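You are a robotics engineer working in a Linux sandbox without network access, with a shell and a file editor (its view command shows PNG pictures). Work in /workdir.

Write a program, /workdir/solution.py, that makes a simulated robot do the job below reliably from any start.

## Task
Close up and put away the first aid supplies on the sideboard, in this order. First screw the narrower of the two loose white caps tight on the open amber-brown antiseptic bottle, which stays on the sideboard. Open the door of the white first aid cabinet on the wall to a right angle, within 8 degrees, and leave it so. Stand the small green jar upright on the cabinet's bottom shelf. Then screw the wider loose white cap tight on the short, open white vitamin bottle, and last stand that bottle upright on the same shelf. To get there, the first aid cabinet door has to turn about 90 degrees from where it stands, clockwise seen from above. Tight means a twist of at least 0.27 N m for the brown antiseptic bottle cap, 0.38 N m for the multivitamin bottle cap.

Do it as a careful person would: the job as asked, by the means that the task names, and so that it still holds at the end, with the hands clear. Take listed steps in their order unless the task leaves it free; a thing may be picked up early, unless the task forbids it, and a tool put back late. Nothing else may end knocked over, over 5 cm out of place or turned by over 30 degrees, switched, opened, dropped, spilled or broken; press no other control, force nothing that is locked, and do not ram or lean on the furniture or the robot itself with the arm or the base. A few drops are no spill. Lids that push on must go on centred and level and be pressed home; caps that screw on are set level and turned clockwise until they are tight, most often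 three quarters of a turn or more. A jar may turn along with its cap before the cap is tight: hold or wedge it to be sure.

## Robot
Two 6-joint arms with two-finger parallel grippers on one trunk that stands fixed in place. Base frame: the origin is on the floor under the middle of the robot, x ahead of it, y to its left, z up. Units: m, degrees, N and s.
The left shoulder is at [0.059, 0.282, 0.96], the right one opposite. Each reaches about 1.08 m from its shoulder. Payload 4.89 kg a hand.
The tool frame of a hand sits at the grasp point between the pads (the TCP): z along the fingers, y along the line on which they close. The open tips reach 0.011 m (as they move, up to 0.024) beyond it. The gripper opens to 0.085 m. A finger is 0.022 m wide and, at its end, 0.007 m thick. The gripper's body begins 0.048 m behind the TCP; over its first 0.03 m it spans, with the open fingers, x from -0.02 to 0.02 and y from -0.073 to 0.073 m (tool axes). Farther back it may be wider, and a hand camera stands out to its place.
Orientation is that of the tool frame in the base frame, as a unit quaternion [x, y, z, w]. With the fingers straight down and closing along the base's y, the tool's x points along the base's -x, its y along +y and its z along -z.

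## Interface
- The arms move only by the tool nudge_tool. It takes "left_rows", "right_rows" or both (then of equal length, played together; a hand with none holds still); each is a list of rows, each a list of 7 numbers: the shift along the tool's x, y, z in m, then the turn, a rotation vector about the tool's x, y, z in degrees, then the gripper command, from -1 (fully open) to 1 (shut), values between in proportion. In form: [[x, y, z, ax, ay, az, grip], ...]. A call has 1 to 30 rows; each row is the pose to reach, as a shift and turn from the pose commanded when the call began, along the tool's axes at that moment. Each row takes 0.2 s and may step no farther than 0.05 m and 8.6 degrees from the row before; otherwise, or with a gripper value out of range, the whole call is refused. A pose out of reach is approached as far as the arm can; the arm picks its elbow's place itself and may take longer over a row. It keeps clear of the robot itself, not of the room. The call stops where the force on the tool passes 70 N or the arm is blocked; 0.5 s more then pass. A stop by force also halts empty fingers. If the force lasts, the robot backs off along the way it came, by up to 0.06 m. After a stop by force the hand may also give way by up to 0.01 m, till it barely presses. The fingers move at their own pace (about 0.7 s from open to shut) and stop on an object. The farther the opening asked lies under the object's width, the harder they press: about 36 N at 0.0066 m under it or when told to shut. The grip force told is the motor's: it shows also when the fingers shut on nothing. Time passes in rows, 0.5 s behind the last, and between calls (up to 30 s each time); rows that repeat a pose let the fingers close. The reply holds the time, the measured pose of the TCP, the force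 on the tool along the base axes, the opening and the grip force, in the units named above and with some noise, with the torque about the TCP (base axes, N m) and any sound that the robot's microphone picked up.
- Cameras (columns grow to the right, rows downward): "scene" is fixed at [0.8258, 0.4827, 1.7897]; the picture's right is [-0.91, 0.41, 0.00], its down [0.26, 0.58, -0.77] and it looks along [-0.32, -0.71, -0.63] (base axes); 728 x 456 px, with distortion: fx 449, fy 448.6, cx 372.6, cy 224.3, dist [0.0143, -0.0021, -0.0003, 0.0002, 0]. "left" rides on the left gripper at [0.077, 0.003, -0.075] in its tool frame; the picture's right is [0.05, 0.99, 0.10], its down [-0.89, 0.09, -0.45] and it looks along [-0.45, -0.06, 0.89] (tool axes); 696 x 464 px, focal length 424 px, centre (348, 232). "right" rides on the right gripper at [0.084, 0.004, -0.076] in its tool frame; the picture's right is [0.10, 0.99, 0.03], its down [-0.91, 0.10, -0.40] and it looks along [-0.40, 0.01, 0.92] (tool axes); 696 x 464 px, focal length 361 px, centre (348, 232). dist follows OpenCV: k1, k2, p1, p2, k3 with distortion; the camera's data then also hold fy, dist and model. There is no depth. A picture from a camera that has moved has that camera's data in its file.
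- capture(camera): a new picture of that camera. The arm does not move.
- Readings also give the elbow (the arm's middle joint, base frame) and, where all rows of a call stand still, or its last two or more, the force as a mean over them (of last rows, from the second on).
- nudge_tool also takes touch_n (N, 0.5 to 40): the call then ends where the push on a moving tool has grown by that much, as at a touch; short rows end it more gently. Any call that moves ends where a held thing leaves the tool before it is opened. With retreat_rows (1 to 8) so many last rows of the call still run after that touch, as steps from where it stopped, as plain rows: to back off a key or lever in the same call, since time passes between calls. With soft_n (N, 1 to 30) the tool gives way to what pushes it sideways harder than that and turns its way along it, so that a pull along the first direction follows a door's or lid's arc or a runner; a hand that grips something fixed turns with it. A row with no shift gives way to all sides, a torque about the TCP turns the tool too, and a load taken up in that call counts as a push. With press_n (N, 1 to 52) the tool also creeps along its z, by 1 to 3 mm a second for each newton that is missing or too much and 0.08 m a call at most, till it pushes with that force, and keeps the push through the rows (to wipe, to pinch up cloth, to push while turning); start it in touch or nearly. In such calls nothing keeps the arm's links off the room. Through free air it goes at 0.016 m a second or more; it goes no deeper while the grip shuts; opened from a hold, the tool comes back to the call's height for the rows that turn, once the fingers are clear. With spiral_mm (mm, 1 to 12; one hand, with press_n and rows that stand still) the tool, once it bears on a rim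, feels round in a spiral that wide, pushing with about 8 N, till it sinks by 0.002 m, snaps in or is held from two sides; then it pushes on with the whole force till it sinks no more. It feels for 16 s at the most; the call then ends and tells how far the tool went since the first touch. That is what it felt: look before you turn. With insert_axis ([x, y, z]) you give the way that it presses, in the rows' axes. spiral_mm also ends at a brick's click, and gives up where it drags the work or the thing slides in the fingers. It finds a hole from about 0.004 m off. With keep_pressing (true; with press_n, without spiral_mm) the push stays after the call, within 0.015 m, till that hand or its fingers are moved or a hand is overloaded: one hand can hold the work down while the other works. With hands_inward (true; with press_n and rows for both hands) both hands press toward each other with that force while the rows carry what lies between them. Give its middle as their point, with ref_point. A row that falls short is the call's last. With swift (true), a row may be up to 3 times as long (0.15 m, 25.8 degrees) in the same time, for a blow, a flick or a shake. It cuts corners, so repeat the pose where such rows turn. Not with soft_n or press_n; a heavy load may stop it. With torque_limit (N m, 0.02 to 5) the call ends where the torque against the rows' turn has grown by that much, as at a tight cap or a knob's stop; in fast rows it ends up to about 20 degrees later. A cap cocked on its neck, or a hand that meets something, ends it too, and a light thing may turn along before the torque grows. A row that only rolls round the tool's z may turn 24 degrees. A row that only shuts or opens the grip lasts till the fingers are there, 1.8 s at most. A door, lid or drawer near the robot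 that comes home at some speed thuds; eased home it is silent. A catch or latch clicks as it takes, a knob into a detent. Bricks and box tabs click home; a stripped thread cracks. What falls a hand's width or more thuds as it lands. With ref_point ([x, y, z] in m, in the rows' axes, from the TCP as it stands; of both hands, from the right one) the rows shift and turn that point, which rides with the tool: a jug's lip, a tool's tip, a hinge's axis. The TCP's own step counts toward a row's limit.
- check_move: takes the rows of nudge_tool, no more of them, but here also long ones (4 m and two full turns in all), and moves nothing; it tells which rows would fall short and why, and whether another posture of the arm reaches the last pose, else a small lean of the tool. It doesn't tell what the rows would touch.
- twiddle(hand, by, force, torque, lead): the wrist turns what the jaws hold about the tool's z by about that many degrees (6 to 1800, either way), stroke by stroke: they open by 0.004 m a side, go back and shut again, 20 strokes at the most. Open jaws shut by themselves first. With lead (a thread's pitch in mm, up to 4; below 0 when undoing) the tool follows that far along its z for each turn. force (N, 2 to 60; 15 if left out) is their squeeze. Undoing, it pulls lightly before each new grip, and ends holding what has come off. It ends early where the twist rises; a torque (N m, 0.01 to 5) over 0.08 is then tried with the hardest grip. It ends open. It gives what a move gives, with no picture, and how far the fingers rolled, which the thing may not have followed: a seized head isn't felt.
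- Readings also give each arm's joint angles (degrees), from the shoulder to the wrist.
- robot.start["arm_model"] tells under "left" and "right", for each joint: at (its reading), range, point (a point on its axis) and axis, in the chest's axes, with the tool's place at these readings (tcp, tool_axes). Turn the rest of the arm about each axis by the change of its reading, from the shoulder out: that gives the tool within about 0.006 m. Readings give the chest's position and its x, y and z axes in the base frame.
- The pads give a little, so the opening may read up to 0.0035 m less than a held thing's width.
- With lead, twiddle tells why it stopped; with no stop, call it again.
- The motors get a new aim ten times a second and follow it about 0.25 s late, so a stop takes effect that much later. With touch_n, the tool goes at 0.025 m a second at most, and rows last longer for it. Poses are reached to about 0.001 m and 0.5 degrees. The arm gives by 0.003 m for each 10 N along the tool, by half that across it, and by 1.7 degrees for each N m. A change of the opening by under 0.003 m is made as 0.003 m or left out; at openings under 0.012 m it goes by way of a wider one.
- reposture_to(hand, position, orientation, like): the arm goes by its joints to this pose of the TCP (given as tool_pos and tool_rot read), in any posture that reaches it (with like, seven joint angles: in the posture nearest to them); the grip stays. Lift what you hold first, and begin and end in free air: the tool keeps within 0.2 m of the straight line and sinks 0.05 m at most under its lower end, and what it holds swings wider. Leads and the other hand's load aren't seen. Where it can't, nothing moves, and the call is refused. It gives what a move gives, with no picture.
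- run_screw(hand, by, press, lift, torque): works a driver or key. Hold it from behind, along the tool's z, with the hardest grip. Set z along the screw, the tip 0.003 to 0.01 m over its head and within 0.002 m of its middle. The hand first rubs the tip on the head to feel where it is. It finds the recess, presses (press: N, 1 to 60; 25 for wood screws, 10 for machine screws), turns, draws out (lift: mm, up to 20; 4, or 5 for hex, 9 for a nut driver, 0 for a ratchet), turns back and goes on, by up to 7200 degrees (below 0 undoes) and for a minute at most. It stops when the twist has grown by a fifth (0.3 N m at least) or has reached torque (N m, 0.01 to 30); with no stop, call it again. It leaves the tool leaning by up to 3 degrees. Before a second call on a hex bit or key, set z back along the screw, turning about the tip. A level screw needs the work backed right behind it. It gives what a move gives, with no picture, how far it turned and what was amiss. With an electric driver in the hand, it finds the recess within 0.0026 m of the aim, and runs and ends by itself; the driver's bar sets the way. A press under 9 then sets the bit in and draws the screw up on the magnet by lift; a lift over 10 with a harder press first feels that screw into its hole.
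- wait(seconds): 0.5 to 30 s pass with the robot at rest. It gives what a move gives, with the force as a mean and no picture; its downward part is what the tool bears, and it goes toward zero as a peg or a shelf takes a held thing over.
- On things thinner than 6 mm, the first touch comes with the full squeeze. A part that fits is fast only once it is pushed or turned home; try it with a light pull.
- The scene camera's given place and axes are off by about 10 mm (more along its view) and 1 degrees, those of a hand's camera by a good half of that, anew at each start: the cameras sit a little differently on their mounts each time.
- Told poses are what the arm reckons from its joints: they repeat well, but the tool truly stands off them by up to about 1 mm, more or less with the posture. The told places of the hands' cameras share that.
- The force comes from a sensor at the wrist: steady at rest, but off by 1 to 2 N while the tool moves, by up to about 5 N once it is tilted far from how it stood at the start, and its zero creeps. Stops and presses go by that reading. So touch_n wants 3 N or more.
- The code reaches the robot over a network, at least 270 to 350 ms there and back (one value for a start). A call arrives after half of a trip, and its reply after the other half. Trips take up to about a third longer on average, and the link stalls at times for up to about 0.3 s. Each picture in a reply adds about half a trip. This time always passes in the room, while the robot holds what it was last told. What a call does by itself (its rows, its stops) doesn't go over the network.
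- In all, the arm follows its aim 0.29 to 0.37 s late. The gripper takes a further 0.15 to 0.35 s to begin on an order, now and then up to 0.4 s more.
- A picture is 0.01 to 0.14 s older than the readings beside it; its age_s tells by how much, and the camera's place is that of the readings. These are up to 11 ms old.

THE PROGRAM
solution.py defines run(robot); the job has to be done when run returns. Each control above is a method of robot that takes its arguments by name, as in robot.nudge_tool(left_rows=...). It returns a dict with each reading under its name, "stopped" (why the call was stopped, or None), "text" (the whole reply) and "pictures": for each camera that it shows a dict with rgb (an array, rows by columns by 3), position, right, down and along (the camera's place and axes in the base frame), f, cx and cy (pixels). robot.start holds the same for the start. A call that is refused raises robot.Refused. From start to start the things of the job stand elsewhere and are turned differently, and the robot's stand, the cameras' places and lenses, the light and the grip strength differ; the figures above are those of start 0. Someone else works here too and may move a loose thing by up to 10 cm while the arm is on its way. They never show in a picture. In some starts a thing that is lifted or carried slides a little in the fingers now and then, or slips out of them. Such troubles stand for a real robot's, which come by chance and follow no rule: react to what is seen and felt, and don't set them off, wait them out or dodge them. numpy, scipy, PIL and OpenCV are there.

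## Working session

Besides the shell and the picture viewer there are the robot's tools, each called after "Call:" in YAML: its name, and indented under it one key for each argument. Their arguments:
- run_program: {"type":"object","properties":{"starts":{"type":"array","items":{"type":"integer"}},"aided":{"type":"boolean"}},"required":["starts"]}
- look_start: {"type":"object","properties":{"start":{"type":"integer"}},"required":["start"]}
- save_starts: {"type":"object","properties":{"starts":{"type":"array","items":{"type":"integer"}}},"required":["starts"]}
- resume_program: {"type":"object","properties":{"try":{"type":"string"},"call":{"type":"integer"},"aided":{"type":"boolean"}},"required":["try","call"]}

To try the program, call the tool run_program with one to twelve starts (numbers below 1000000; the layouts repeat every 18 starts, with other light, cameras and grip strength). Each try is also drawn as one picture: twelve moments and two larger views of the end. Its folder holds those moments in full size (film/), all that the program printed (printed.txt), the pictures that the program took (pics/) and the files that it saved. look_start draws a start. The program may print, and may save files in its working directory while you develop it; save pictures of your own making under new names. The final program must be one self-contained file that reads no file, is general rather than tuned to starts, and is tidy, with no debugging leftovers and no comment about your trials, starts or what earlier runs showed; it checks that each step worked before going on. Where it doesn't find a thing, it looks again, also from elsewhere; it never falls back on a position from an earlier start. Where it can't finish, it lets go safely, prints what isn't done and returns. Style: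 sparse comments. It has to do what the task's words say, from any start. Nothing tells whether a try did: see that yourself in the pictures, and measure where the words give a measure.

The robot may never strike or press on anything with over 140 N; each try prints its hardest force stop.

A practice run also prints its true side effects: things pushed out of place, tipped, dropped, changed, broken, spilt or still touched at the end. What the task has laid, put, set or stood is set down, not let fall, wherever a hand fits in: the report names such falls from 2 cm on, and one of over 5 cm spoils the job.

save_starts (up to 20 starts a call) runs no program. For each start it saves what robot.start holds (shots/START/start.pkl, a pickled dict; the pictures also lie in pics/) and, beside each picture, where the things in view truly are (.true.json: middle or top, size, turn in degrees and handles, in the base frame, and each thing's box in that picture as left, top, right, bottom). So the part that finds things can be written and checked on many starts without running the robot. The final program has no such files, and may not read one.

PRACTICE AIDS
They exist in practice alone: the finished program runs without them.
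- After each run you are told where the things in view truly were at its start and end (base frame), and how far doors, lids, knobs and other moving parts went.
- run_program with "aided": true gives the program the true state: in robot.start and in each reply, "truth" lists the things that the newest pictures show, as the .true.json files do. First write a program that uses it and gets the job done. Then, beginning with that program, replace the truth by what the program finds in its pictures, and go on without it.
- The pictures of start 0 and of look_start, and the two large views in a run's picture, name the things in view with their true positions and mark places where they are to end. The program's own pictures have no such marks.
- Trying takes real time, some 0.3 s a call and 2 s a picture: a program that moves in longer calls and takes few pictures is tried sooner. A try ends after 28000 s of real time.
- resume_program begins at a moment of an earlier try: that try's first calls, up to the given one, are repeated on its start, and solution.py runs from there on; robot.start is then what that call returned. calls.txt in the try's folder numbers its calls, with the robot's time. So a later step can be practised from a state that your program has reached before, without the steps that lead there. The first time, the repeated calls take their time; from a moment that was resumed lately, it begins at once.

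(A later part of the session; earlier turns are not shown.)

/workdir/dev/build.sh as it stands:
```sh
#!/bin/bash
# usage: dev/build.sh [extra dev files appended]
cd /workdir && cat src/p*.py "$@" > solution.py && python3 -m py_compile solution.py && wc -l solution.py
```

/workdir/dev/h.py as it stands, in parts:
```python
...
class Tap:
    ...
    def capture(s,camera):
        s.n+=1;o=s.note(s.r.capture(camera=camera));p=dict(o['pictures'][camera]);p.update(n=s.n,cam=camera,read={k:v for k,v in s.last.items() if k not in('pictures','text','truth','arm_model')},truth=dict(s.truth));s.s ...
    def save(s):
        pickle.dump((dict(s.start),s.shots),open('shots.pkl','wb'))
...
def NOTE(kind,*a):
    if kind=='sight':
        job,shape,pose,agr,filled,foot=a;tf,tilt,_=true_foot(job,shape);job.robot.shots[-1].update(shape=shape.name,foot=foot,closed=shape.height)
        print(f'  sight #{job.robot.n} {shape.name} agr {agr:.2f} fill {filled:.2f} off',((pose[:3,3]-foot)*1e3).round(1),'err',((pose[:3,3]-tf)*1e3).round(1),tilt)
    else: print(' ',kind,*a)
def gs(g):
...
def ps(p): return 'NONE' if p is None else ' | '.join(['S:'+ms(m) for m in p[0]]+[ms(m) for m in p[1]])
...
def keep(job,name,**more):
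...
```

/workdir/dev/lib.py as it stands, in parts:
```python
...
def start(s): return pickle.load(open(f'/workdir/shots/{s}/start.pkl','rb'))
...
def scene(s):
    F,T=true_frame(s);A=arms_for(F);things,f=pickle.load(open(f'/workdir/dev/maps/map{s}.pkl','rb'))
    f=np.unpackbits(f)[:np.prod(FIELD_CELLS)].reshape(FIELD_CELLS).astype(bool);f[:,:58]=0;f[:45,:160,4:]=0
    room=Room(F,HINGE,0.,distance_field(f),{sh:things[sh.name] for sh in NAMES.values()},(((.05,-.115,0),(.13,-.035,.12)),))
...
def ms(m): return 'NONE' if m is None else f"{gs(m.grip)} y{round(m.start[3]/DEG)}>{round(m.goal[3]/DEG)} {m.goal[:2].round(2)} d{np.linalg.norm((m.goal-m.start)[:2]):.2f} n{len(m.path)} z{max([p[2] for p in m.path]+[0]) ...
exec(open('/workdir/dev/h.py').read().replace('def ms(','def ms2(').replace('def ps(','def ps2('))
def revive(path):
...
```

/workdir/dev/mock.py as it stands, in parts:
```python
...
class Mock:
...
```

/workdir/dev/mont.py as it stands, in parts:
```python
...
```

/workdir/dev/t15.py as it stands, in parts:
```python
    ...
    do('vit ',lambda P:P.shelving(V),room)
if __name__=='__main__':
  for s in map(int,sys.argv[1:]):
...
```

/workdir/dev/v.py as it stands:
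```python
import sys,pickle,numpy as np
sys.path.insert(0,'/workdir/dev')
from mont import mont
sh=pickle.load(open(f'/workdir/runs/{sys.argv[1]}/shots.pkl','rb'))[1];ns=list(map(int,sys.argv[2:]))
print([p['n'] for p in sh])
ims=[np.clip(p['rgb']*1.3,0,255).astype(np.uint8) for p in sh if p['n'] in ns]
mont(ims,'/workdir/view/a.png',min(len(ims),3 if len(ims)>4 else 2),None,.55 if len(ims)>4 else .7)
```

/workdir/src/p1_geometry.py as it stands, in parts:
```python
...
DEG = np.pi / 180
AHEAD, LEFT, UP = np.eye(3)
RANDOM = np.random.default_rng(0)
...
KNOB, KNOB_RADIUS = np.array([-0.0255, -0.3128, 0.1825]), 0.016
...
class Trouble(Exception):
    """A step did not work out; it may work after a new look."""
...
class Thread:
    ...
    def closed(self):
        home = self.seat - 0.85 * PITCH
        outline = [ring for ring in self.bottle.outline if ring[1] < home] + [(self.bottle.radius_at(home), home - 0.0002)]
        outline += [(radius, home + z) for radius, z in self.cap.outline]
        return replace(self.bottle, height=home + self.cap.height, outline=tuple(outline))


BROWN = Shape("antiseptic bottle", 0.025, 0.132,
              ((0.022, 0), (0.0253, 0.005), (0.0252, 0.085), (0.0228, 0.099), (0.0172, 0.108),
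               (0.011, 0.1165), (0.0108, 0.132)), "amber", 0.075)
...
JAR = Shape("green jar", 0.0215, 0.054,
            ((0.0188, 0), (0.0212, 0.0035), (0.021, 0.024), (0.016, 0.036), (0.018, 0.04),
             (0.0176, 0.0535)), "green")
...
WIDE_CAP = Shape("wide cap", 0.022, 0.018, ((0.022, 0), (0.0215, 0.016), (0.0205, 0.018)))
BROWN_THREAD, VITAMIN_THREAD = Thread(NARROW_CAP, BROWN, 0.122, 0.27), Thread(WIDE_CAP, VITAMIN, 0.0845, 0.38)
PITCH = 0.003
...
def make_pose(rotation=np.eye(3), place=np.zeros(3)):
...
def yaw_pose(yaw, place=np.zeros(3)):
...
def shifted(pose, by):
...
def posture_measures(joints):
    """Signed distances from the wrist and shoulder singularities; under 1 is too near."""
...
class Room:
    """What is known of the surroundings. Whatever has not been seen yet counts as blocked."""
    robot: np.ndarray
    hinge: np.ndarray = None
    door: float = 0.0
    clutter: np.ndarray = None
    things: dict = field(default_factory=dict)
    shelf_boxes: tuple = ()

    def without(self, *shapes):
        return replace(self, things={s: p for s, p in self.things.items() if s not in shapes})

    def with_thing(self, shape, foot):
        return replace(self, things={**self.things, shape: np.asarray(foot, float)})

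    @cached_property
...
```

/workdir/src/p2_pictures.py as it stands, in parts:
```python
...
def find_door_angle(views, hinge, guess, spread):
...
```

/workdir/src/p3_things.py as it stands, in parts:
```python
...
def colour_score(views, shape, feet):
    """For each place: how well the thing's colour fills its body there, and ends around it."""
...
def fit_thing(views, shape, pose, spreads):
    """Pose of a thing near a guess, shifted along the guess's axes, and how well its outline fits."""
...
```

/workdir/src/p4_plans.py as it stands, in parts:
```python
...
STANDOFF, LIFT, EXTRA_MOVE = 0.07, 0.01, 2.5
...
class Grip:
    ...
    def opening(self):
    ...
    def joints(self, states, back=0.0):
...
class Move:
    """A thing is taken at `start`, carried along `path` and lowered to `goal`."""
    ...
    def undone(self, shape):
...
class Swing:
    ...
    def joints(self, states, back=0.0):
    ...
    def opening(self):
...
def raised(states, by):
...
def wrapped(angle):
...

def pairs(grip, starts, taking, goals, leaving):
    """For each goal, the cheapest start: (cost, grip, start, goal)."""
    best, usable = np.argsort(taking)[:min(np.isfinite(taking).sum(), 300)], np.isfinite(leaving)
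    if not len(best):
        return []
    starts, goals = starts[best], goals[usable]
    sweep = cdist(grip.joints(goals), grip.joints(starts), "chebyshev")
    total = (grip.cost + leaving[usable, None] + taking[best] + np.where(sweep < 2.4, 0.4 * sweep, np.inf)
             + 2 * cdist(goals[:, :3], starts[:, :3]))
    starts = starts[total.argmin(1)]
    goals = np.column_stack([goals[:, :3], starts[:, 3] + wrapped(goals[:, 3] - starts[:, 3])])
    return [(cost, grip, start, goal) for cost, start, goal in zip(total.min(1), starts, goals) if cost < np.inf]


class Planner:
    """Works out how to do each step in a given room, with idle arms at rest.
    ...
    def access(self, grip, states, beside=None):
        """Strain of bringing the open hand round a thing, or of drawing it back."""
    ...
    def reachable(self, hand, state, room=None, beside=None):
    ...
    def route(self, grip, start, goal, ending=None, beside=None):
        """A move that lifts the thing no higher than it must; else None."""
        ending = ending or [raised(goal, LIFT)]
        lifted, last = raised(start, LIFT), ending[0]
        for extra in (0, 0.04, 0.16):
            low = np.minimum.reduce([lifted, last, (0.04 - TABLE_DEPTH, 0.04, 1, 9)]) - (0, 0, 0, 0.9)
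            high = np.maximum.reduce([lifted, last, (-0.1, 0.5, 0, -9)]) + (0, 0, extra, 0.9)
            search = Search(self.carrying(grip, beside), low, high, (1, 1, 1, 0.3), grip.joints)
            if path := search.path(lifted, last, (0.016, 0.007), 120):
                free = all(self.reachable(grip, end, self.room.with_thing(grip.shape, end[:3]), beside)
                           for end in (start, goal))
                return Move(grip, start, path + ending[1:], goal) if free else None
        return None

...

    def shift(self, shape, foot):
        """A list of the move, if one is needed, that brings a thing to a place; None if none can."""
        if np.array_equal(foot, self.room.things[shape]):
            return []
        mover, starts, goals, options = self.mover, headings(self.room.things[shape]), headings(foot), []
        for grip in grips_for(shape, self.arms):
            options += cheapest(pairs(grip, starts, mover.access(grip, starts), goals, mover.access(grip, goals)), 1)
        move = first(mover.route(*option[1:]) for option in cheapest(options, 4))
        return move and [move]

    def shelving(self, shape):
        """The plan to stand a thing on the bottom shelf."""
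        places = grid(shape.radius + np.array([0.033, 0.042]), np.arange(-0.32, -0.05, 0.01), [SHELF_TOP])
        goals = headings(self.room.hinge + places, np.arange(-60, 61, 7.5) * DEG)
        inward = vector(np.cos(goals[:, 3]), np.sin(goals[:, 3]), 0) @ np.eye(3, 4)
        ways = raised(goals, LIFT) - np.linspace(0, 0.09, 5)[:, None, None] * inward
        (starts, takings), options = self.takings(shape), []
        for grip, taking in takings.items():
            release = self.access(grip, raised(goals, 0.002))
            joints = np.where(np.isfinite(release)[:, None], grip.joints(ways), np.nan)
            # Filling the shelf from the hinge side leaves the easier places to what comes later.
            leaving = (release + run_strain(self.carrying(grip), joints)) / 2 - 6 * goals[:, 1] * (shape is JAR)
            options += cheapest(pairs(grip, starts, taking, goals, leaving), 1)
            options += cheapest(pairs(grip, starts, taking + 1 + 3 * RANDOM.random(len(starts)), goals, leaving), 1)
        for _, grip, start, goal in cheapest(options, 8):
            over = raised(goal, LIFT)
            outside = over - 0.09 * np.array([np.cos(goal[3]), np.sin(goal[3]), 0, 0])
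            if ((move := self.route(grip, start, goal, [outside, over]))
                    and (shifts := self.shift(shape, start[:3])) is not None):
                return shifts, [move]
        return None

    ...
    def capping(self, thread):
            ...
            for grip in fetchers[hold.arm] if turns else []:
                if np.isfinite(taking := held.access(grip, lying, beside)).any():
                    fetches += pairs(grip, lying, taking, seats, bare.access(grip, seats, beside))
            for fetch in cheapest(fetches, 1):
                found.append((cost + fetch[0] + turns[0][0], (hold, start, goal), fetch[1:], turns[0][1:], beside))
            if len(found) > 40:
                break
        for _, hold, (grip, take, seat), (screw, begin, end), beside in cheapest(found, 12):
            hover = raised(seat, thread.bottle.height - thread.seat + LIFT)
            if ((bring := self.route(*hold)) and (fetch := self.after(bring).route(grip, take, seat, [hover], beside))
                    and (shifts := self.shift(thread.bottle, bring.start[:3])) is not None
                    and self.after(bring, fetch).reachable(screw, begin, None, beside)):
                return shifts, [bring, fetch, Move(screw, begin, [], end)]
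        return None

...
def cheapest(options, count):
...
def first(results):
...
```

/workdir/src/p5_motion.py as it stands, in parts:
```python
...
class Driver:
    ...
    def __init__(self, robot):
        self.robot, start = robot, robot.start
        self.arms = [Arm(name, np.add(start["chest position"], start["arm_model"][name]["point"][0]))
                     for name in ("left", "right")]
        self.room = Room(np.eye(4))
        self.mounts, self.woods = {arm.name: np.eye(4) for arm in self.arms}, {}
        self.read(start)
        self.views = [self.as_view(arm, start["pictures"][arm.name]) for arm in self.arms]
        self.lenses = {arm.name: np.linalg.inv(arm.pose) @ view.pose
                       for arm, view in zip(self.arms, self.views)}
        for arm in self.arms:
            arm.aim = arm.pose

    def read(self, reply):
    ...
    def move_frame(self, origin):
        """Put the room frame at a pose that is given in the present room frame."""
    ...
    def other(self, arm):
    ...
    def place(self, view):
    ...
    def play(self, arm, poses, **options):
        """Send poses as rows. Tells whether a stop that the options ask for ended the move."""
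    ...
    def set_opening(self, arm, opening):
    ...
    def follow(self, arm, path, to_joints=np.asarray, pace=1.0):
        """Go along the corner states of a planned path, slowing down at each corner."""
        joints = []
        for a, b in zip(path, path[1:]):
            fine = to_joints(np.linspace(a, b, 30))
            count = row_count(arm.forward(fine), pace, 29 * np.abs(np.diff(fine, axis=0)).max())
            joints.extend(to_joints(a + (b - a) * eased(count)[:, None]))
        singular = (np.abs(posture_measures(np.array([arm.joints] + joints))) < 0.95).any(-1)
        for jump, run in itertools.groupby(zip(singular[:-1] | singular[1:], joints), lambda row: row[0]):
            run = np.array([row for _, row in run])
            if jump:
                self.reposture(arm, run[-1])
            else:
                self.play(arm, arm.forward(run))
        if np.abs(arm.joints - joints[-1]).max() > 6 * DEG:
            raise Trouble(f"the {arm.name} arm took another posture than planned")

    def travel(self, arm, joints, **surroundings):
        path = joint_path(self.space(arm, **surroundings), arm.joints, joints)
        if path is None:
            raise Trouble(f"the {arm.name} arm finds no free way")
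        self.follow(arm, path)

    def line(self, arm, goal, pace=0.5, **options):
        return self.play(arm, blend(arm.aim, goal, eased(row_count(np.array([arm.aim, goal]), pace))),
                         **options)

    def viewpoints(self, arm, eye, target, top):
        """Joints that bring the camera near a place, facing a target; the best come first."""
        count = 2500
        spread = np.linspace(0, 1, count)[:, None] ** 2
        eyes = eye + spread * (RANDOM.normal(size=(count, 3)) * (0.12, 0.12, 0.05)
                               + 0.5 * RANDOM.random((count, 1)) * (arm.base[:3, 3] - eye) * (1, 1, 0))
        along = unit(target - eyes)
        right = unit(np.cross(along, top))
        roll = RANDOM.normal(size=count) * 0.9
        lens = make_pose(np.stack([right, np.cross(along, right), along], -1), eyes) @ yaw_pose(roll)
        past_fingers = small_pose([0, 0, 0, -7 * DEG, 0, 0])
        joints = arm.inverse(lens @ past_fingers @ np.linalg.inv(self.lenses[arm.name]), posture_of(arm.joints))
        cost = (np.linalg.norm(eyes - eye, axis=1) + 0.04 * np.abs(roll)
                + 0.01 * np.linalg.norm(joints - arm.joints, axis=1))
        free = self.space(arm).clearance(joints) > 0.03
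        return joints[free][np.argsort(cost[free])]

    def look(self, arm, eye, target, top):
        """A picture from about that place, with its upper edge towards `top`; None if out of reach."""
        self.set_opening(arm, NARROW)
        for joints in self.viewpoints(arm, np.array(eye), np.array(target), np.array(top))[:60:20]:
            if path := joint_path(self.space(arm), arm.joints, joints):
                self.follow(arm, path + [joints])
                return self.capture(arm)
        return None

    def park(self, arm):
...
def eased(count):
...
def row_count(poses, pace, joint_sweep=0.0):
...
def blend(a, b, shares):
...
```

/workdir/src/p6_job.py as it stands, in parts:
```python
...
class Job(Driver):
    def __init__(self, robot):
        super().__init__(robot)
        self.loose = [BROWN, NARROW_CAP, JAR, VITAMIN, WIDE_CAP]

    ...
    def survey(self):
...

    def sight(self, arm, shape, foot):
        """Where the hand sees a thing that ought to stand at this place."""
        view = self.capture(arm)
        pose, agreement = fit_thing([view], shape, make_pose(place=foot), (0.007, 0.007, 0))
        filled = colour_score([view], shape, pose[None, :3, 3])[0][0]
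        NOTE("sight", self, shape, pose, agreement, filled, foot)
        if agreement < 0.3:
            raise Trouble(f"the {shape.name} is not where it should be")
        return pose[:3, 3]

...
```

```bash
cd /workdir && python3 - <<'E'
s=open('src/p6_job.py').read()
a=s.index('    def sight(self')
s=s[:a]+'''    def plan(self, step, *details):
        """The moves of a step, after making the shifts that prepare it."""
        plan = step(Planner(self.arms, self.room), *details)
        NOTE("plan", plan)
        if plan is None:
            raise Trouble("no free way was found")
        for move in plan[0]:
            self.transfer(move)
        return plan[1]

    def sight(self, arm, shape, foot):
        """Where the hand sees a thing that ought to stand at this place."""
        view = self.capture(arm)
        pose, agreement = fit_thing([view], shape, make_pose(place=foot), (0.007, 0.007, 0))
        filled = colour_score([view], shape, pose[None, :3, 3])[0][0]
        NOTE("sight", self, shape, pose, agreement, filled, foot)
        if agreement < 0.3:
            raise Trouble(f"the {shape.name} is not where it should be")
        return pose[:3, 3]

    def approach(self, hand, state):
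        self.set_opening(hand.arm, hand.opening)
        self.travel(hand.arm, hand.joints(state, STANDOFF))

    def clasp(self, arm, radius, name):
        self.set_opening(arm, 2 * radius - SQUEEZE)
        if not -0.006 < arm.width - 2 * radius < 0.004:
            NOTE("clasp", arm.width, 2 * radius)
            raise Trouble(f"the {arm.name} hand has missed the {name}")

    @contextmanager
    def hand_at(self, hand, state):
        """Move in from the standoff; let go and draw back afterwards, whatever happens."""
        try:
            self.line(hand.arm, hand.pose(state, STANDOFF - 0.02), hand.pose(state))
            yield state
        finally:
            self.set_opening(hand.arm, hand.opening)
            self.line(hand.arm, hand.arm.aim @ np.linalg.inv(hand.pose(state)) @ hand.pose(state, STANDOFF))

    def reach(self, move):
        grip = move.grip
        self.approach(grip, move.start)
        foot = self.sight(grip.arm, grip.shape, self.room.things[grip.shape])
        return self.hand_at(grip, np.append(foot, move.start[3]))

    def carry(self, move, state):
        grip = move.grip
        self.clasp(grip.arm, grip.shape.radius, grip.shape.name)
        self.follow(grip.arm, [state] + move.path, grip.joints, pace=0.5)

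    def set_down(self, move, state):
        grip = move.grip
        self.carry(move, state)
        touched = self.creep(grip.arm, grip.pose(raised(move.goal, -0.007)), touch_n=4)
        now = grip.state(grip.arm.pose, move.goal)
        NOTE("lower", touched, now - move.goal)
        self.room = self.room.with_thing(grip.shape, (*now[:2], move.goal[2]))
        if grip.shape.name == BROWN.name:
            self.trail = [earlier + (0, 0, 0, state[3] - now[3]) for earlier in self.trail + [state * (1, 1, 0, 0)]]
        return now

    def transfer(self, move):
        arm, shape = move.grip.arm, move.grip.shape
        self.park(self.other(arm))
        with self.reach(move) as state:
            self.set_down(move, state)
        self.room = self.room.with_thing(shape, self.sight(arm, shape, move.goal[:3]))

    def seat(self, thread, move, state):
        grip, arm = move.grip, move.grip.arm
        self.carry(move, state)
        held = grip.state(arm.pose, move.goal)[:3]
        slid = self.sight(arm, thread.cap, held) - held
        goal = np.append(self.room.things[thread.bottle] + thread.seat * UP - slid, move.goal[3])
        self.line(arm, grip.pose(raised(goal, thread.bottle.height - thread.seat + 0.008)))
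        self.creep(arm, grip.pose(raised(goal, -0.006)), touch_n=4)
        NOTE("touch", grip.state(arm.pose, goal) - goal)
        if grip.state(arm.pose, goal)[2] > goal[2] + 0.003:
            self.play(arm, [arm.aim] * 3, press_n=8, spiral_mm=7, insert_axis=(-arm.aim[2, :3]).tolist())
            NOTE("spiral", grip.state(arm.pose, goal) - goal)
        if abs(grip.state(arm.pose, goal)[2] - goal[2]) > 0.003:
            raise Trouble(f"the {thread.cap.name} does not go onto the neck")
        self.room = self.room.with_thing(thread.cap, self.room.things[thread.bottle] + thread.seat * UP)

    def screw(self, thread, move, state):
        grip, arm, turned = move.grip, move.grip.arm, 0
        helix = np.array([0, 0, -PITCH / (2 * np.pi), -1])
        while True:
            self.clasp(arm, thread.cap.radius, thread.cap.name)
            idle = arm.torque[2]
            stroke = state + np.outer(np.arange(0, move.start[3] - move.goal[3] + DEG, 4 * DEG)[1:], helix)
            stopped = self.play(arm, grip.pose(stroke), torque_limit=0.2)
            now = grip.state(arm.pose, stroke[len(stroke) // 2])
            turned += state[3] - now[3]
            if stopped or arm.torque[2] - idle > 0.2:
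                for _ in range(10):
                    if arm.torque[2] - idle > 2 * thread.twist:
                        NOTE("tight", round(turned / DEG), now[2], arm.torque[2] - idle)
                        return
                    self.play(arm, [yaw_pose(-2 * DEG, now[:3]) @ shifted(arm.aim, -now[:3])])
            if turned > 6 * np.pi:
                raise Trouble(f"the {thread.cap.name} does not get tight")
            self.set_opening(arm, grip.opening)
            state = np.array([*state[:2], state[2] + helix[2] * (state[3] - now[3]), state[3]])
            self.follow(arm, [now, state], grip.joints)

    def cap(self, thread):
        bring, fetch, turn = self.plan(Planner.capping, thread)
        holder, bottle = bring.grip.arm, thread.bottle
        self.park(self.other(holder))
        with self.reach(bring) as state:
            if bring.path:
                state = self.set_down(bring, state)
                self.set_opening(holder, bring.grip.opening)
            self.clasp(holder, bottle.radius, bottle.name)
            self.room = self.room.with_thing(bottle, bring.grip.state(holder.pose, state)[:3] * (1, 1, 0))
            with self.reach(fetch) as lying:
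                self.seat(thread, fetch, lying)
            with self.reach(turn) as seated:
                self.screw(thread, turn, seated)
            self.loose = [shape for shape in self.loose if shape not in (bottle, thread.cap)] + [thread.closed]
            self.room = self.room.with_thing(thread.closed, self.room.things[bottle]).without(bottle, thread.cap)
            if bottle is BROWN and bring.path:
                self.park(self.other(holder))
                self.set_down(bring.undone(thread.closed), state)

    def put_back(self):
        """Return the antiseptic bottle to its place and heading, by way of earlier places if need be."""
        bottle = BROWN_THREAD.closed
        for _ in range(3):
            if not self.trail or (np.linalg.norm(self.room.things[bottle] - self.trail[0][:3]) < 0.03
                                  and abs(wrapped(self.trail[0][3])) < 15 * DEG):
                return
            self.transfer(*self.plan(Planner.returning, bottle, self.trail))
        raise Trouble(f"the {bottle.name} is not back in its place")

    def swing_door(self, swing, states):
        arm = swing.arm
        self.park(self.other(arm))
        self.approach(swing, states[0])
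        with self.hand_at(swing, states[0]):
            if not swing.pushes:
                self.clasp(arm, KNOB_RADIUS, "knob")
            shares = eased(3 * len(states) + 4) * (len(states) - 1)
            rows = np.column_stack([np.interp(shares, range(len(states)), column) for column in states.T])
            self.play(arm, swing.pose(rows))
            NOTE("door", arm.width, arm.force)
            self.room = replace(self.room, door=states[-1, 0])

    def open_door(self):
        target = 90 * DEG
        while abs(self.room.door - target) > 3 * DEG:
            swing = Planner(self.arms, self.room).opening(target)
            if swing is None:
                raise Trouble("no hand can swing the door")
            NOTE("swing", swing[0].arm.name, swing[0].posture, swing[0].pushes, (swing[1][[0, -1]] / DEG).round().tolist())
            self.swing_door(*swing)

    def shelve(self, shape):
        self.transfer(*self.plan(Planner.shelving, shape))
        self.loose.remove(shape)


SQUEEZE = 0.009
'''
open('src/p6_job.py','w').write(s)

s=open('src/p5_motion.py').read()
a=s.index('    def line(self');b=s.index('    def viewpoints')
s=s[:a]+'''    def line(self, arm, *goals):
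        self.play(arm, np.vstack([blend(a, b, eased(row_count(np.array([a, b]), 0.4)))
                                  for a, b in zip((arm.aim, *goals), goals)]))

    def creep(self, arm, goal, **options):
        count = int(np.linalg.norm(goal[:3, 3] - arm.aim[:3, 3]) / 0.0015) + 1
        return self.play(arm, blend(arm.aim, goal, np.linspace(0, 1, count + 1)[1:]), **options)

'''+s[b:]
s=s.replace('''        singular = (np.abs(posture_measures(np.array([arm.joints] + joints)))''','''        joints += joints[-1:] * 2
        singular = (np.abs(posture_measures(np.array([arm.joints] + joints)))''')
s=s.replace('''        if np.abs(arm.joints - joints[-1]).max() > 6 * DEG:''','''        arm.aim = arm.pose
        if np.abs(arm.joints - joints[-1]).max() > 6 * DEG:''')
s=s.replace("self.follow(arm, path + [joints])","self.follow(arm, path)")
open('src/p5_motion.py','w').write(s)

s=open('src/p4_plans.py').read()
s=s.replace('''def pairs(grip, starts, taking, goals, leaving):
    """For each goal, the cheapest start: (cost, grip, start, goal)."""''','''def pairs(grip, starts, taking, goals, leaving, turn=None):
    """For each goal the cheapest start, with that turn between them if one is given: (cost, grip, start, goal)."""''')
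s=s.replace('''    starts = starts[total.argmin(1)]
    goals = np.col''','''    if turn is not None:
        total[np.abs(wrapped(goals[:, 3:] - starts[:, 3] - turn)) > 6 * DEG] = np.inf
    starts = starts[total.argmin(1)]
    goals = np.col''')
s=s.replace('''    def shift(self, shape, foot):''','''    def shift(self, shape, foot, turn=None):''')
s=s.replace('''            options += cheapest(pairs(grip, starts, mover.access(grip, starts), goals, mover.access(grip, goals)), 1)
''','''            taking, leaving = mover.access(grip, starts), mover.access(grip, goals)
            options += cheapest(pairs(grip, starts, taking, goals, leaving, turn), 1)
''')
s=s.replace('''    def shelving(self, shape):''','''    def returning(self, shape, trail):
        """The plan to bring a thing to the first within reach of these places, each with its turn."""
        moves = first(self.shift(shape, earlier[:3], earlier[3]) for earlier in trail)
        return moves and ([], moves)

    def shelving(self, shape):''')
s=s.replace('''        ending = ending or [raised(goal, LIFT)]
''','''        if np.allclose(start, goal):
            return Move(grip, start, [], goal) if self.reachable(grip, goal, self.room.with_thing(grip.shape, goal[:3])) else None
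        ending = ending or [raised(goal, LIFT)]
''')
s=s.replace('''            hover = raised(seat, thread.bottle.height - thread.seat + LIFT)
''','''            hover = grip.state(grip.pose(seat, STANDOFF), seat)
''')
open('src/p4_plans.py','w').write(s)
g=open('src/p1_geometry.py').read()
g=g.replace("BROWN, 0.122, 0.27","BROWN, 0.123, 0.27").replace("home = self.seat - 0.85 * PITCH","home = self.seat - 1.1 * PITCH")
open('src/p1_geometry.py','w').write(g)
h=open('dev/h.py').read()
h=h.replace("    else: print(' ',kind,*a)","    elif kind=='plan': print('plan',ps(a[0]))\n    else: print(' ',kind,*a)")
open('dev/h.py','w').write(h)
E
cat > dev/e8.py <<'E'

def run(robot):
    robot=Tap(robot);j=Job(robot)
    try:
        j.survey();keep(j,'k0')
        j.cap(BROWN_THREAD);j.put_back();keep(j,'k1')
        j.open_door();keep(j,'k2')
        j.park(j.arms[0])
        for look in (((-.75,-.05,.5),(-.25,.35,.5),-LEFT),((-.45,.2,.44),(-.08,.25,.37),UP)):
            v=j.look(j.arms[1],*look)
            if v: print(v.eye,find_door_angle([v],j.room.hinge,j.room.door,.3)/DEG)
        j.shelve(JAR);keep(j,'k3');j.cap(VITAMIN_THREAD);keep(j,'k4');j.shelve(VITAMIN_THREAD.closed)
    except Exception: traceback.print_exc()
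    finally: robot.save()
E
sed -i 's/    shelf_boxes: tuple = ()/    shelf_boxes: tuple = (((.05,-.115,0),(.13,-.035,.12)),)/' src/p1_geometry.py
dev/build.sh dev/h.py dev/e8.py
```

```text
1725 solution.py
```

Call:
run_program:
  starts: [3]
  aided: true

```text
start 3: the program ran to its end; ended at 129 s after 36 calls; force stops 0; side effects: antiseptic bottle was pushed out of place; picture: runs/017_start3/film.png
truly, at the start (base frame, m): brown antiseptic bottle middle [0.84, 0.097, 0.871], turned -32.0 degrees; first aid cabinet door middle [0.851, 0.089, 1.355], turned to 0.0 degrees (shut 0.0, open 105.0); green balm jar middle [0.666, 0.225, 0.83], turned 99.0 degrees; multivitamin bottle middle [0.624, 0.066, 0.853], turned 93.0 degrees
truly, at the end (base frame, m): brown antiseptic bottle middle [0.726, -0.044, 0.871], turned 0.0 degrees; first aid cabinet door middle [0.851, 0.089, 1.355], turned to 0.0 degrees (shut 0.0, open 105.0); green balm jar middle [0.666, 0.225, 0.83], turned 99.0 degrees; multivitamin bottle middle [0.624, 0.066, 0.853], turned 93.0 degrees; multivitamin bottle cap middle [0.672, 0.0, 0.814], turned 83.0 degrees; brown antiseptic bottle cap middle [0.797, 0.022, 0.813], turned 89.0 degrees; lid middle [0.914, 0.122, 0.935], turned -132.0 degrees; medicine bottle middle [0.914, 0.122, 0.873], turned -132.0 degrees; balm jar lid middle [0.666, 0.225, 0.852], turned 99.0 degrees; surface cleaner bottle middle [0.9, 0.282, 0.918], turned -131.0 degrees; teaspoon middle [0.599, 0.338, 0.812], turned -70.0 degrees
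truly, parts that move: first aid cabinet door turns from 0 (shut) to 105 (open) degrees: 0 at the start, 0 to 0 on the way, 0 at the end; kitchen scale tare button slides from 0 (shut) to 2 (open) mm: -0 at the start, -0 to -0 on the way, -0 at the end; surface cleaner bottle trigger turns from 0 (shut) to 20 (open) degrees: -0 at the start, -0 to -0 on the way, -0 at the end
kept k0 call 26 t 75
plan r(1, 1) p28- y40>70 [-0.28  0.13] d0.18 | l(1, 1) p80- y-70>-70 [-0.28  0.13] d0.10 | l(1, 1) p90- y-50>-170 [-0.28  0.13] d0.00
  sight #29 antiseptic bottle agr 0.76 fill 0.69 off [-0.8  0.5  0. ] err [-0.1 -0.2  0.1] 0
  lower True [ 0.0002  0.0004  0.001  -0.0015]
Traceback (most recent call last):
  File "solution.py", line 1717, in run
    j.cap(BROWN_THREAD);j.put_back();keep(j,'k1')
    ~~~~~^^^^^^^^^^^^^^
  File "solution.py", line 1603, in cap
    state = self.set_down(bring, state)
  File "solution.py", line 1549, in set_down
    self.trail = [earlier + (0, 0, 0, state[3] - now[3]) for earlier in self.trail + [state * (1, 1, 0, 0)]]
                                                                        ^^^^^^^^^^
AttributeError: 'Job' object has no attribute 'trail'. Did you mean: 'travel'?
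```

```bash
cd /workdir; cut -c1-250 runs/017_start3/printed.txt
```

```text
kept k0 call 26 t 75
plan r(1, 1) p28- y40>70 [-0.28  0.13] d0.18 | l(1, 1) p80- y-70>-70 [-0.28  0.13] d0.10 | l(1, 1) p90- y-50>-170 [-0.28  0.13] d0.00
  sight #29 antiseptic bottle agr 0.76 fill 0.69 off [-0.8  0.5  0. ] err [-0.1 -0.2  0.1] 0
  lower True [ 0.0002  0.0004  0.001  -0.0015]
Traceback (most recent call last):
  File "solution.py", line 1717, in run
    j.cap(BROWN_THREAD);j.put_back();keep(j,'k1')
    ~~~~~^^^^^^^^^^^^^^
  File "solution.py", line 1603, in cap
    state = self.set_down(bring, state)
  File "solution.py", line 1549, in set_down
    self.trail = [earlier + (0, 0, 0, state[3] - now[3]) for earlier in self.trail + [state * (1, 1, 0, 0)]]
                                                                        ^^^^^^^^^^
AttributeError: 'Job' object has no attribute 'trail'. Did you mean: 'travel'?
```

```bash
cd /workdir && sed -i 's/^        self.loose = \[BROWN, NARROW_CAP, JAR, VITAMIN, WIDE_CAP\]/&\n        self.trail = []/' src/p6_job.py && cat > dev/t17.py <<'E'
from mock import *
import lib
from t15 import ps
def NOTE(kind,*a):
    if kind=='plan': print(' plan',ps(a[0]),flush=True)
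    if kind in('swing','trouble'): print(' ',kind,*a,flush=True)
lib.NOTE=NOTE
class MJ(Job):
    def survey(j):
        A,room=scene(j.s);j.move_frame(np.linalg.inv(room.robot));j.room=replace(room,clutter=None)
        for a,b in zip(j.arms,A): a.rest=b.rest
        j.room=room
    def sight(j,arm,shape,foot): return foot+np.r_[RANDOM.normal(size=2)*.001,0]
    def clasp(j,arm,r,name): j.set_opening(arm,2*r)
    def creep(j,arm,goal,**o): Job.creep(j,arm,shifted(goal,.0065*UP),**o);return True
    def screw(j,th,m,state):
        j.clasp(m.grip.arm,th.cap.radius,'');j.play(m.grip.arm,m.grip.pose(np.linspace(state,m.goal,36)))
    def check_door(j): pass
    def check_shelf(j): pass
if __name__=='__main__':
  for s in map(int,sys.argv[1:]):
    m=Mock(start(s));j=MJ(m);j.s=s;t=time.time();print('==',s)
    try:
        j.survey();j.cap(BROWN_THREAD);j.put_back();j.open_door();j.shelve(JAR);j.cap(VITAMIN_THREAD);j.shelve(VITAMIN_THREAD.closed)
    except Exception: print(''.join(traceback.format_exc().splitlines(True)[-12:]))
    print(s,'cpu',round(time.time()-t),'sim',round(m.t),m.calls,flush=True)
E
cd dev; (OMP_NUM_THREADS=1 timeout 560 python3 t17.py 3 > /tmp/a.txt 2>&1 &  OMP_NUM_THREADS=1 timeout 560 python3 t17.py 0 > /tmp/b.txt 2>&1; wait); cat /tmp/a.txt /tmp/b.txt
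```

```text
== 3
 plan r(1, 1) p28- y40>40 [-0.31  0.1 ] d0.22 n6 z0.01 | l(1, 1) p80- y70>60 [-0.31  0.1 ] d0.14 n3 z0.19 | l(1, 1) p90- y100>-20 [-0.31  0.1 ] d0.00 n0 z0.00
  swing left (1, 1) False [[0.0, 0.0], [90.0, 70.0]]
 plan r(1, 1) p21+ y0>-15 [-0.09  0.24] d0.27 n4 z0.34
 plan l(-1, 1) p8+ y-50>-40 [-0.3   0.31] d0.09 n2 z0.01 | r(1, 1) p90- y-180>-180 [-0.3   0.31] d0.13 n3 z0.15 | r(1, 1) p90- y20>-100 [-0.3   0.31] d0.00 n0 z0.00
 plan r(1, 1) p28- y-10>0 [-0.09  0.16] d0.26 n3 z0.34
3 cpu 47 sim 328 109
== 0
 plan S:r(-1, 1) p12+ y30>20 [-0.31  0.31] d0.14 n2 z0.01 | l(-1, 1) p3+ y10>10 [-0.31  0.31] d0.00 n0 z0.00 | r(1, 1) p90- y-110>-110 [-0.31  0.31] d0.15 n3 z0.19 | r(1, 1) p90- y-180>-310 [-0.31  0.31] d0.00 n0 z0.00
 plan r(-1, 1) p12+ y20>30 [-0.17  0.35] d0.14 n2 z0.01
  swing right (-1, -1) False [[0.0, -49.0], [90.0, 56.0]]
 plan r(-1, 1) p21+ y10>0 [-0.09  0.26] d0.25 n4 z0.34
 plan l(-1, 1) p8+ y-30>-30 [-0.36  0.11] d0.00 n0 z0.00 | r(1, 1) p80- y-140>-160 [-0.36  0.11] d0.08 n5 z0.15 | r(1, 1) p90- y30>-90 [-0.36  0.11] d0.00 n0 z0.00
 plan r(1, 1) p28- y80>8 [-0.09  0.17] d0.28 n3 z0.34
0 cpu 70 sim 435 131
```

```bash
cd /workdir && sed -i "s/robot=Tap(robot);j=Job(robot)/robot,j,_=resumed(robot,'017_start3\/k0.pkl');j.trail=[]/; /j.survey()/d" dev/e8.py && dev/build.sh dev/h.py dev/e8.py
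```

```text
1725 solution.py
```

Call:
resume_program:
  try: "017_start3"
  call: 26
  aided: true

```text
start 3: the program ran to its end; ended at 546 s after 137 calls; force stops 0; side effects: none; picture: runs/018_start3/film.png
truly, at the start (base frame, m): brown antiseptic bottle middle [0.84, 0.097, 0.871], turned -32.0 degrees; first aid cabinet door middle [0.851, 0.089, 1.355], turned to 0.0 degrees (shut 0.0, open 105.0); green balm jar middle [0.666, 0.225, 0.83], turned 99.0 degrees; multivitamin bottle middle [0.624, 0.066, 0.853], turned 93.0 degrees
truly, at the end (base frame, m): brown antiseptic bottle middle [0.841, 0.096, 0.871], turned -29.0 degrees; first aid cabinet door middle [0.644, 0.24, 1.355], turned to 90.9 degrees (shut 0.0, open 105.0); green balm jar middle [0.901, 0.084, 1.162], turned 84.0 degrees; bottom first aid cabinet shelf top [0.924, 0.099, 1.137], turned -83.0 degrees; multivitamin bottle middle [0.916, 0.006, 1.185], turned 103.0 degrees; multivitamin bottle cap middle [0.916, 0.006, 1.228], turned -176.0 degrees; balm jar lid middle [0.901, 0.084, 1.184], turned 84.0 degrees; body butter jar middle [0.937, -0.009, 1.311], turned -86.0 degrees; lid middle [0.937, -0.009, 1.335], turned -86.0 degrees; vitamin D bottle middle [0.924, 0.099, 1.335], turned -85.0 degrees; vitamin D bottle cap middle [0.924, 0.099, 1.377], turned -85.0 degrees; box of plasters middle [0.911, 0.206, 1.19], turned -82.0 degrees; vitamin D bottle middle [0.911, 0.206, 1.335], turned -82.0 degrees; cold relief box middle [0.933, 0.017, 1.467], turned -85.0 degrees; vitamin D bottle cap middle [0.911, 0.206, 1.377], turned -82.0 degrees; brown antiseptic bottle cap middle [0.841, 0.096, 0.932], turned -21.0 degrees
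truly, parts that move: first aid cabinet door turns from 0 (shut) to 105 (open) degrees: 0 at the start, 0 to 90.9 on the way, 90.9 at the end; kitchen scale tare button slides from 0 (shut) to 2 (open) mm: -0 at the start, -0 to -0 on the way, -0 at the end; surface cleaner bottle trigger turns from 0 (shut) to 20 (open) degrees: -0 at the start, -0 to -0 on the way, -0 at the end; right sideboard door turns from 0 (shut) to 108 (open) degrees: 0 at the start, 0 to 0 on the way, 0 at the end; top sideboard drawer slides from 0 (shut) to 308 (open) mm: 0 at the start, 0 to 0 on the way, 0 at the end
plan r(1, 1) p28- y40>60 [-0.31  0.1 ] d0.22 | l(1, 1) p80- y-60>-60 [-0.31  0.1 ] d0.14 | l(1, 1) p90- y-60>-180 [-0.31  0.1 ] d0.00
  sight #3 antiseptic bottle agr 0.75 fill 0.70 off [-0.9  0.6  0. ] err [-0.2 -0.1  0.1] 0
  lower True [0.0004 0.0002 0.0017 0.0007]
  sight #13 narrow cap agr 0.86 fill 0.83 off [-0.2  0.9  0. ] err [0.6 0.7 0.1] 0
  sight #17 narrow cap agr 0.68 fill 0.75 off [ 0.1 -0.1  0. ] err [ 0.3  0.6 -0.5] 0
  touch [-0.0003 -0.0006  0.009  -0.0024]
   # 20 nudge_tool {'stopped': 'stopped in row 3 (left hand): it sank and bears again, or is held from two sides', 'the left tool went since the first touch': '[0.0004, 0.0006, -0.0089]'}
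  spiral [ 0.0002  0.0001  0.     -0.0028]
  sight #24 narrow cap agr 0.77 fill 0.66 off [ 0.1 -0.1  0. ] err [-0.1 -0.1  0.1] 0
   # 39 nudge_tool {'stopped': 'stopped in row 25 (left hand): the torque grew by the amount asked'}
  tight 451 0.11937623276808898 0.9
  lower True [ 0.0007 -0.0014  0.0054 -0.0029]
kept k1 call 50 t 249
  swing left (1, 1) False [[0.0, 0.0], [90.0, 70.0]]
  door 0.0332 [-10.5067   4.7812  -5.3   ]
kept k2 call 63 t 298
[-0.7497 -0.0547  0.4987] 91.01126614607533
[-0.4515  0.1979  0.4447] 74.4112661460753
plan r(1, 1) p21+ y0>-15 [-0.09  0.24] d0.27
  sight #73 green jar agr 0.81 fill 0.83 off [-1.2 -0.9  0. ] err [-0.1 -1.4  0.1] 0
  lower True [-0.0003  0.0001  0.0001  0.003 ]
  sight #81 green jar agr 0.85 fill 0.78 off [ 0.3 -0.9  0. ] err [-0.6 -1.4  0. ] 0
kept k3 call 81 t 359
plan l(-1, 1) p8+ y-40>-40 [-0.37  0.25] d0.00 | r(1, 1) p90- y-20>-20 [-0.37  0.25] d0.08 | r(1, 1) p90- y20>-100 [-0.37  0.25] d0.00
  sight #89 vitamin bottle agr 0.81 fill 0.77 off [-0.3 -0.5  0. ] err [ 0.6 -1.1  0.1] 0
  sight #94 wide cap agr 0.87 fill 0.83 off [-0.1  0.5  0. ] err [0.2 0.1 0.1] 0
  sight #98 wide cap agr 0.72 fill 0.69 off [0.2 0.6 0. ] err [0.7 0.5 0.1] 0
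  touch [ 0.0006  0.      0.0002 -0.0065]
  sight #104 wide cap agr 0.58 fill 0.77 off [ 0.3 -0.3  0. ] err [-0.3  0.  -0.4] 0
   # 115 nudge_tool {'stopped': 'stopped in row 10 (right hand): the torque grew by the amount asked'}
  tight 271 0.082280120759387 1.09
kept k4 call 121 t 493
plan r(1, 1) p28- y-10>0 [-0.09  0.16] d0.30
  sight #129 vitamin bottle agr 0.76 fill 0.78 off [-1.3  0.2  0. ] err [-1.   0.4  0.1] 0
  lower True [ 0.     -0.0004 -0.0002 -0.0033]
  sight #137 vitamin bottle agr 0.68 fill 0.66 off [3.6 1.  0. ] err [ 1.7 -0.2  0. ] 0
```

```bash
cd /workdir; cut -c1-250 runs/018_start3/printed.txt | head -c -1900
```

```text
plan r(1, 1) p28- y40>60 [-0.31  0.1 ] d0.22 | l(1, 1) p80- y-60>-60 [-0.31  0.1 ] d0.14 | l(1, 1) p90- y-60>-180 [-0.31  0.1 ] d0.00
  sight #3 antiseptic bottle agr 0.75 fill 0.70 off [-0.9  0.6  0. ] err [-0.2 -0.1  0.1] 0
  lower True [0.0004 0.0002 0.0017 0.0007]
  sight #13 narrow cap agr 0.86 fill 0.83 off [-0.2  0.9  0. ] err [0.6 0.7 0.1] 0
  sight #17 narrow cap agr 0.68 fill 0.75 off [ 0.1 -0.1  0. ] err [ 0.3  0.6 -0.5] 0
  touch [-0.0003 -0.0006  0.009  -0.0024]
   # 20 nudge_tool {'stopped': 'stopped in row 3 (left 
```

```bash
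cd /workdir; python3 dev/v.py 018_start3 17 98 68 70 81 137; ls runs/018_start3/ runs/018_start3/film; awk '{printf "%s:%s%s ",$1,$2-p,substr($4,1,1);p=$2}' runs/018_start3/calls.txt
```

```text
[3, 13, 17, 24, 68, 70, 73, 81, 89, 94, 98, 104, 129, 137]
runs/018_start3/:
calls.txt
film
film.png
k1.pkl
k2.pkl
k3.pkl
k4.pkl
pics
printed.txt
shots.pkl
solution.py

runs/018_start3/film:
00_0s.png
01_31s.png
02_53s.png
03_93s.png
04_120s.png
05_151s.png
06_195s.png
07_234s.png
08_293s.png
09_374s.png
10_442s.png
11_546s.png
1:2.5n 2:4.2n 3:2.2n 4:4.8n 5:0.4c 6:4n 7:0.3c 8:4.7n 9:0.3c 10:3.3n 11:0.3c 12:4.5n 13:4n 14:0.3c 15:5.6n 16:5n 17:6.5n 18:0.3c 19:5.3n 20:0.4c 21:4n 22:0.3c 23:4.7n 24:0.3c 25:6.5n 26:0.3c 27:17.7n 28:5.4n 29:0.3c 30:3.6n 31:2.9n 32:4.4n 33:4.3n 34:2.6n 35:1.6n 36:2.5n 37:1.8n 38:7n 39:0.4c 40:3.6n 41:2n 42:5.8n 43:0.3c 44:2.7n 45:2.7n 46:4n 47:1.6n 48:2.6n 49:2.6n 50:0.4c 51:3.6n 52:2.5n 53:7n 54:2.6n 55:5.4n 56:2.7n 57:7n 58:1.6n 59:5.2n 60:1.9n 61:7n 62:1.6n 63:5.2n 64:1.8n 65:5.8n 66:1.2n 67:1.2n 68:1.6n 69:2.6n 70:1.9n 71:6.6n 72:4.4n 73:4.2n 74:2n 75:1.6n 76:2.6n 77:3.1n 78:5n 79:4.6n 80:1.8n 81:4.4n 82:4.2n 83:3.4n 84:2n 85:5.5n 86:5.2n 87:5.2n 88:2.8n 89:2.6n 90:1.9n 91:5.8n 92:4.8n 93:5.8n 94:0.3c 95:5.6n 96:0.3c 97:7.2n 98:4.1n 99:0.3c 100:3.6n 101:2.7n 102:5.4n 103:5.4n 104:3n 105:1.6n 106:2.6n 107:0.3c 108:14.4n 109:4.3n 110:4.2n 111:2.2n 112:4.8n 113:1.8r 114:4.8n 115:0.4c 116:3.6n 117:2.8n 118:2n 119:7.2n 120:0.3c 121:3.6n 122:2.5n 123:5.4n 124:0.4c 125:2.6n 126:3.9n 127:1.8n 128:2.7n 129:3.2n 130:0.3c 131:3.6n 132:2.7n 133:7n 134:1.8n 135:5.4n 136:2.5n 137:7n 138:2.7n 139:5.4n 140:2.7n 141:2.8n 142:1.2n 143:1.2n 144:1.8n 145:2.6n 146:1.8n 147:2.6n 148:6.6n 149:4.6n 150:1.8r 151:4.8n 152:1.6n 153:5.2n 154:4.6n 155:0.3c 156:3.6n 157:2.5n 158:5.1n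 159:4.8n 160:2.9n 161:1.6n 162:2.6n 163:0.4c 
```

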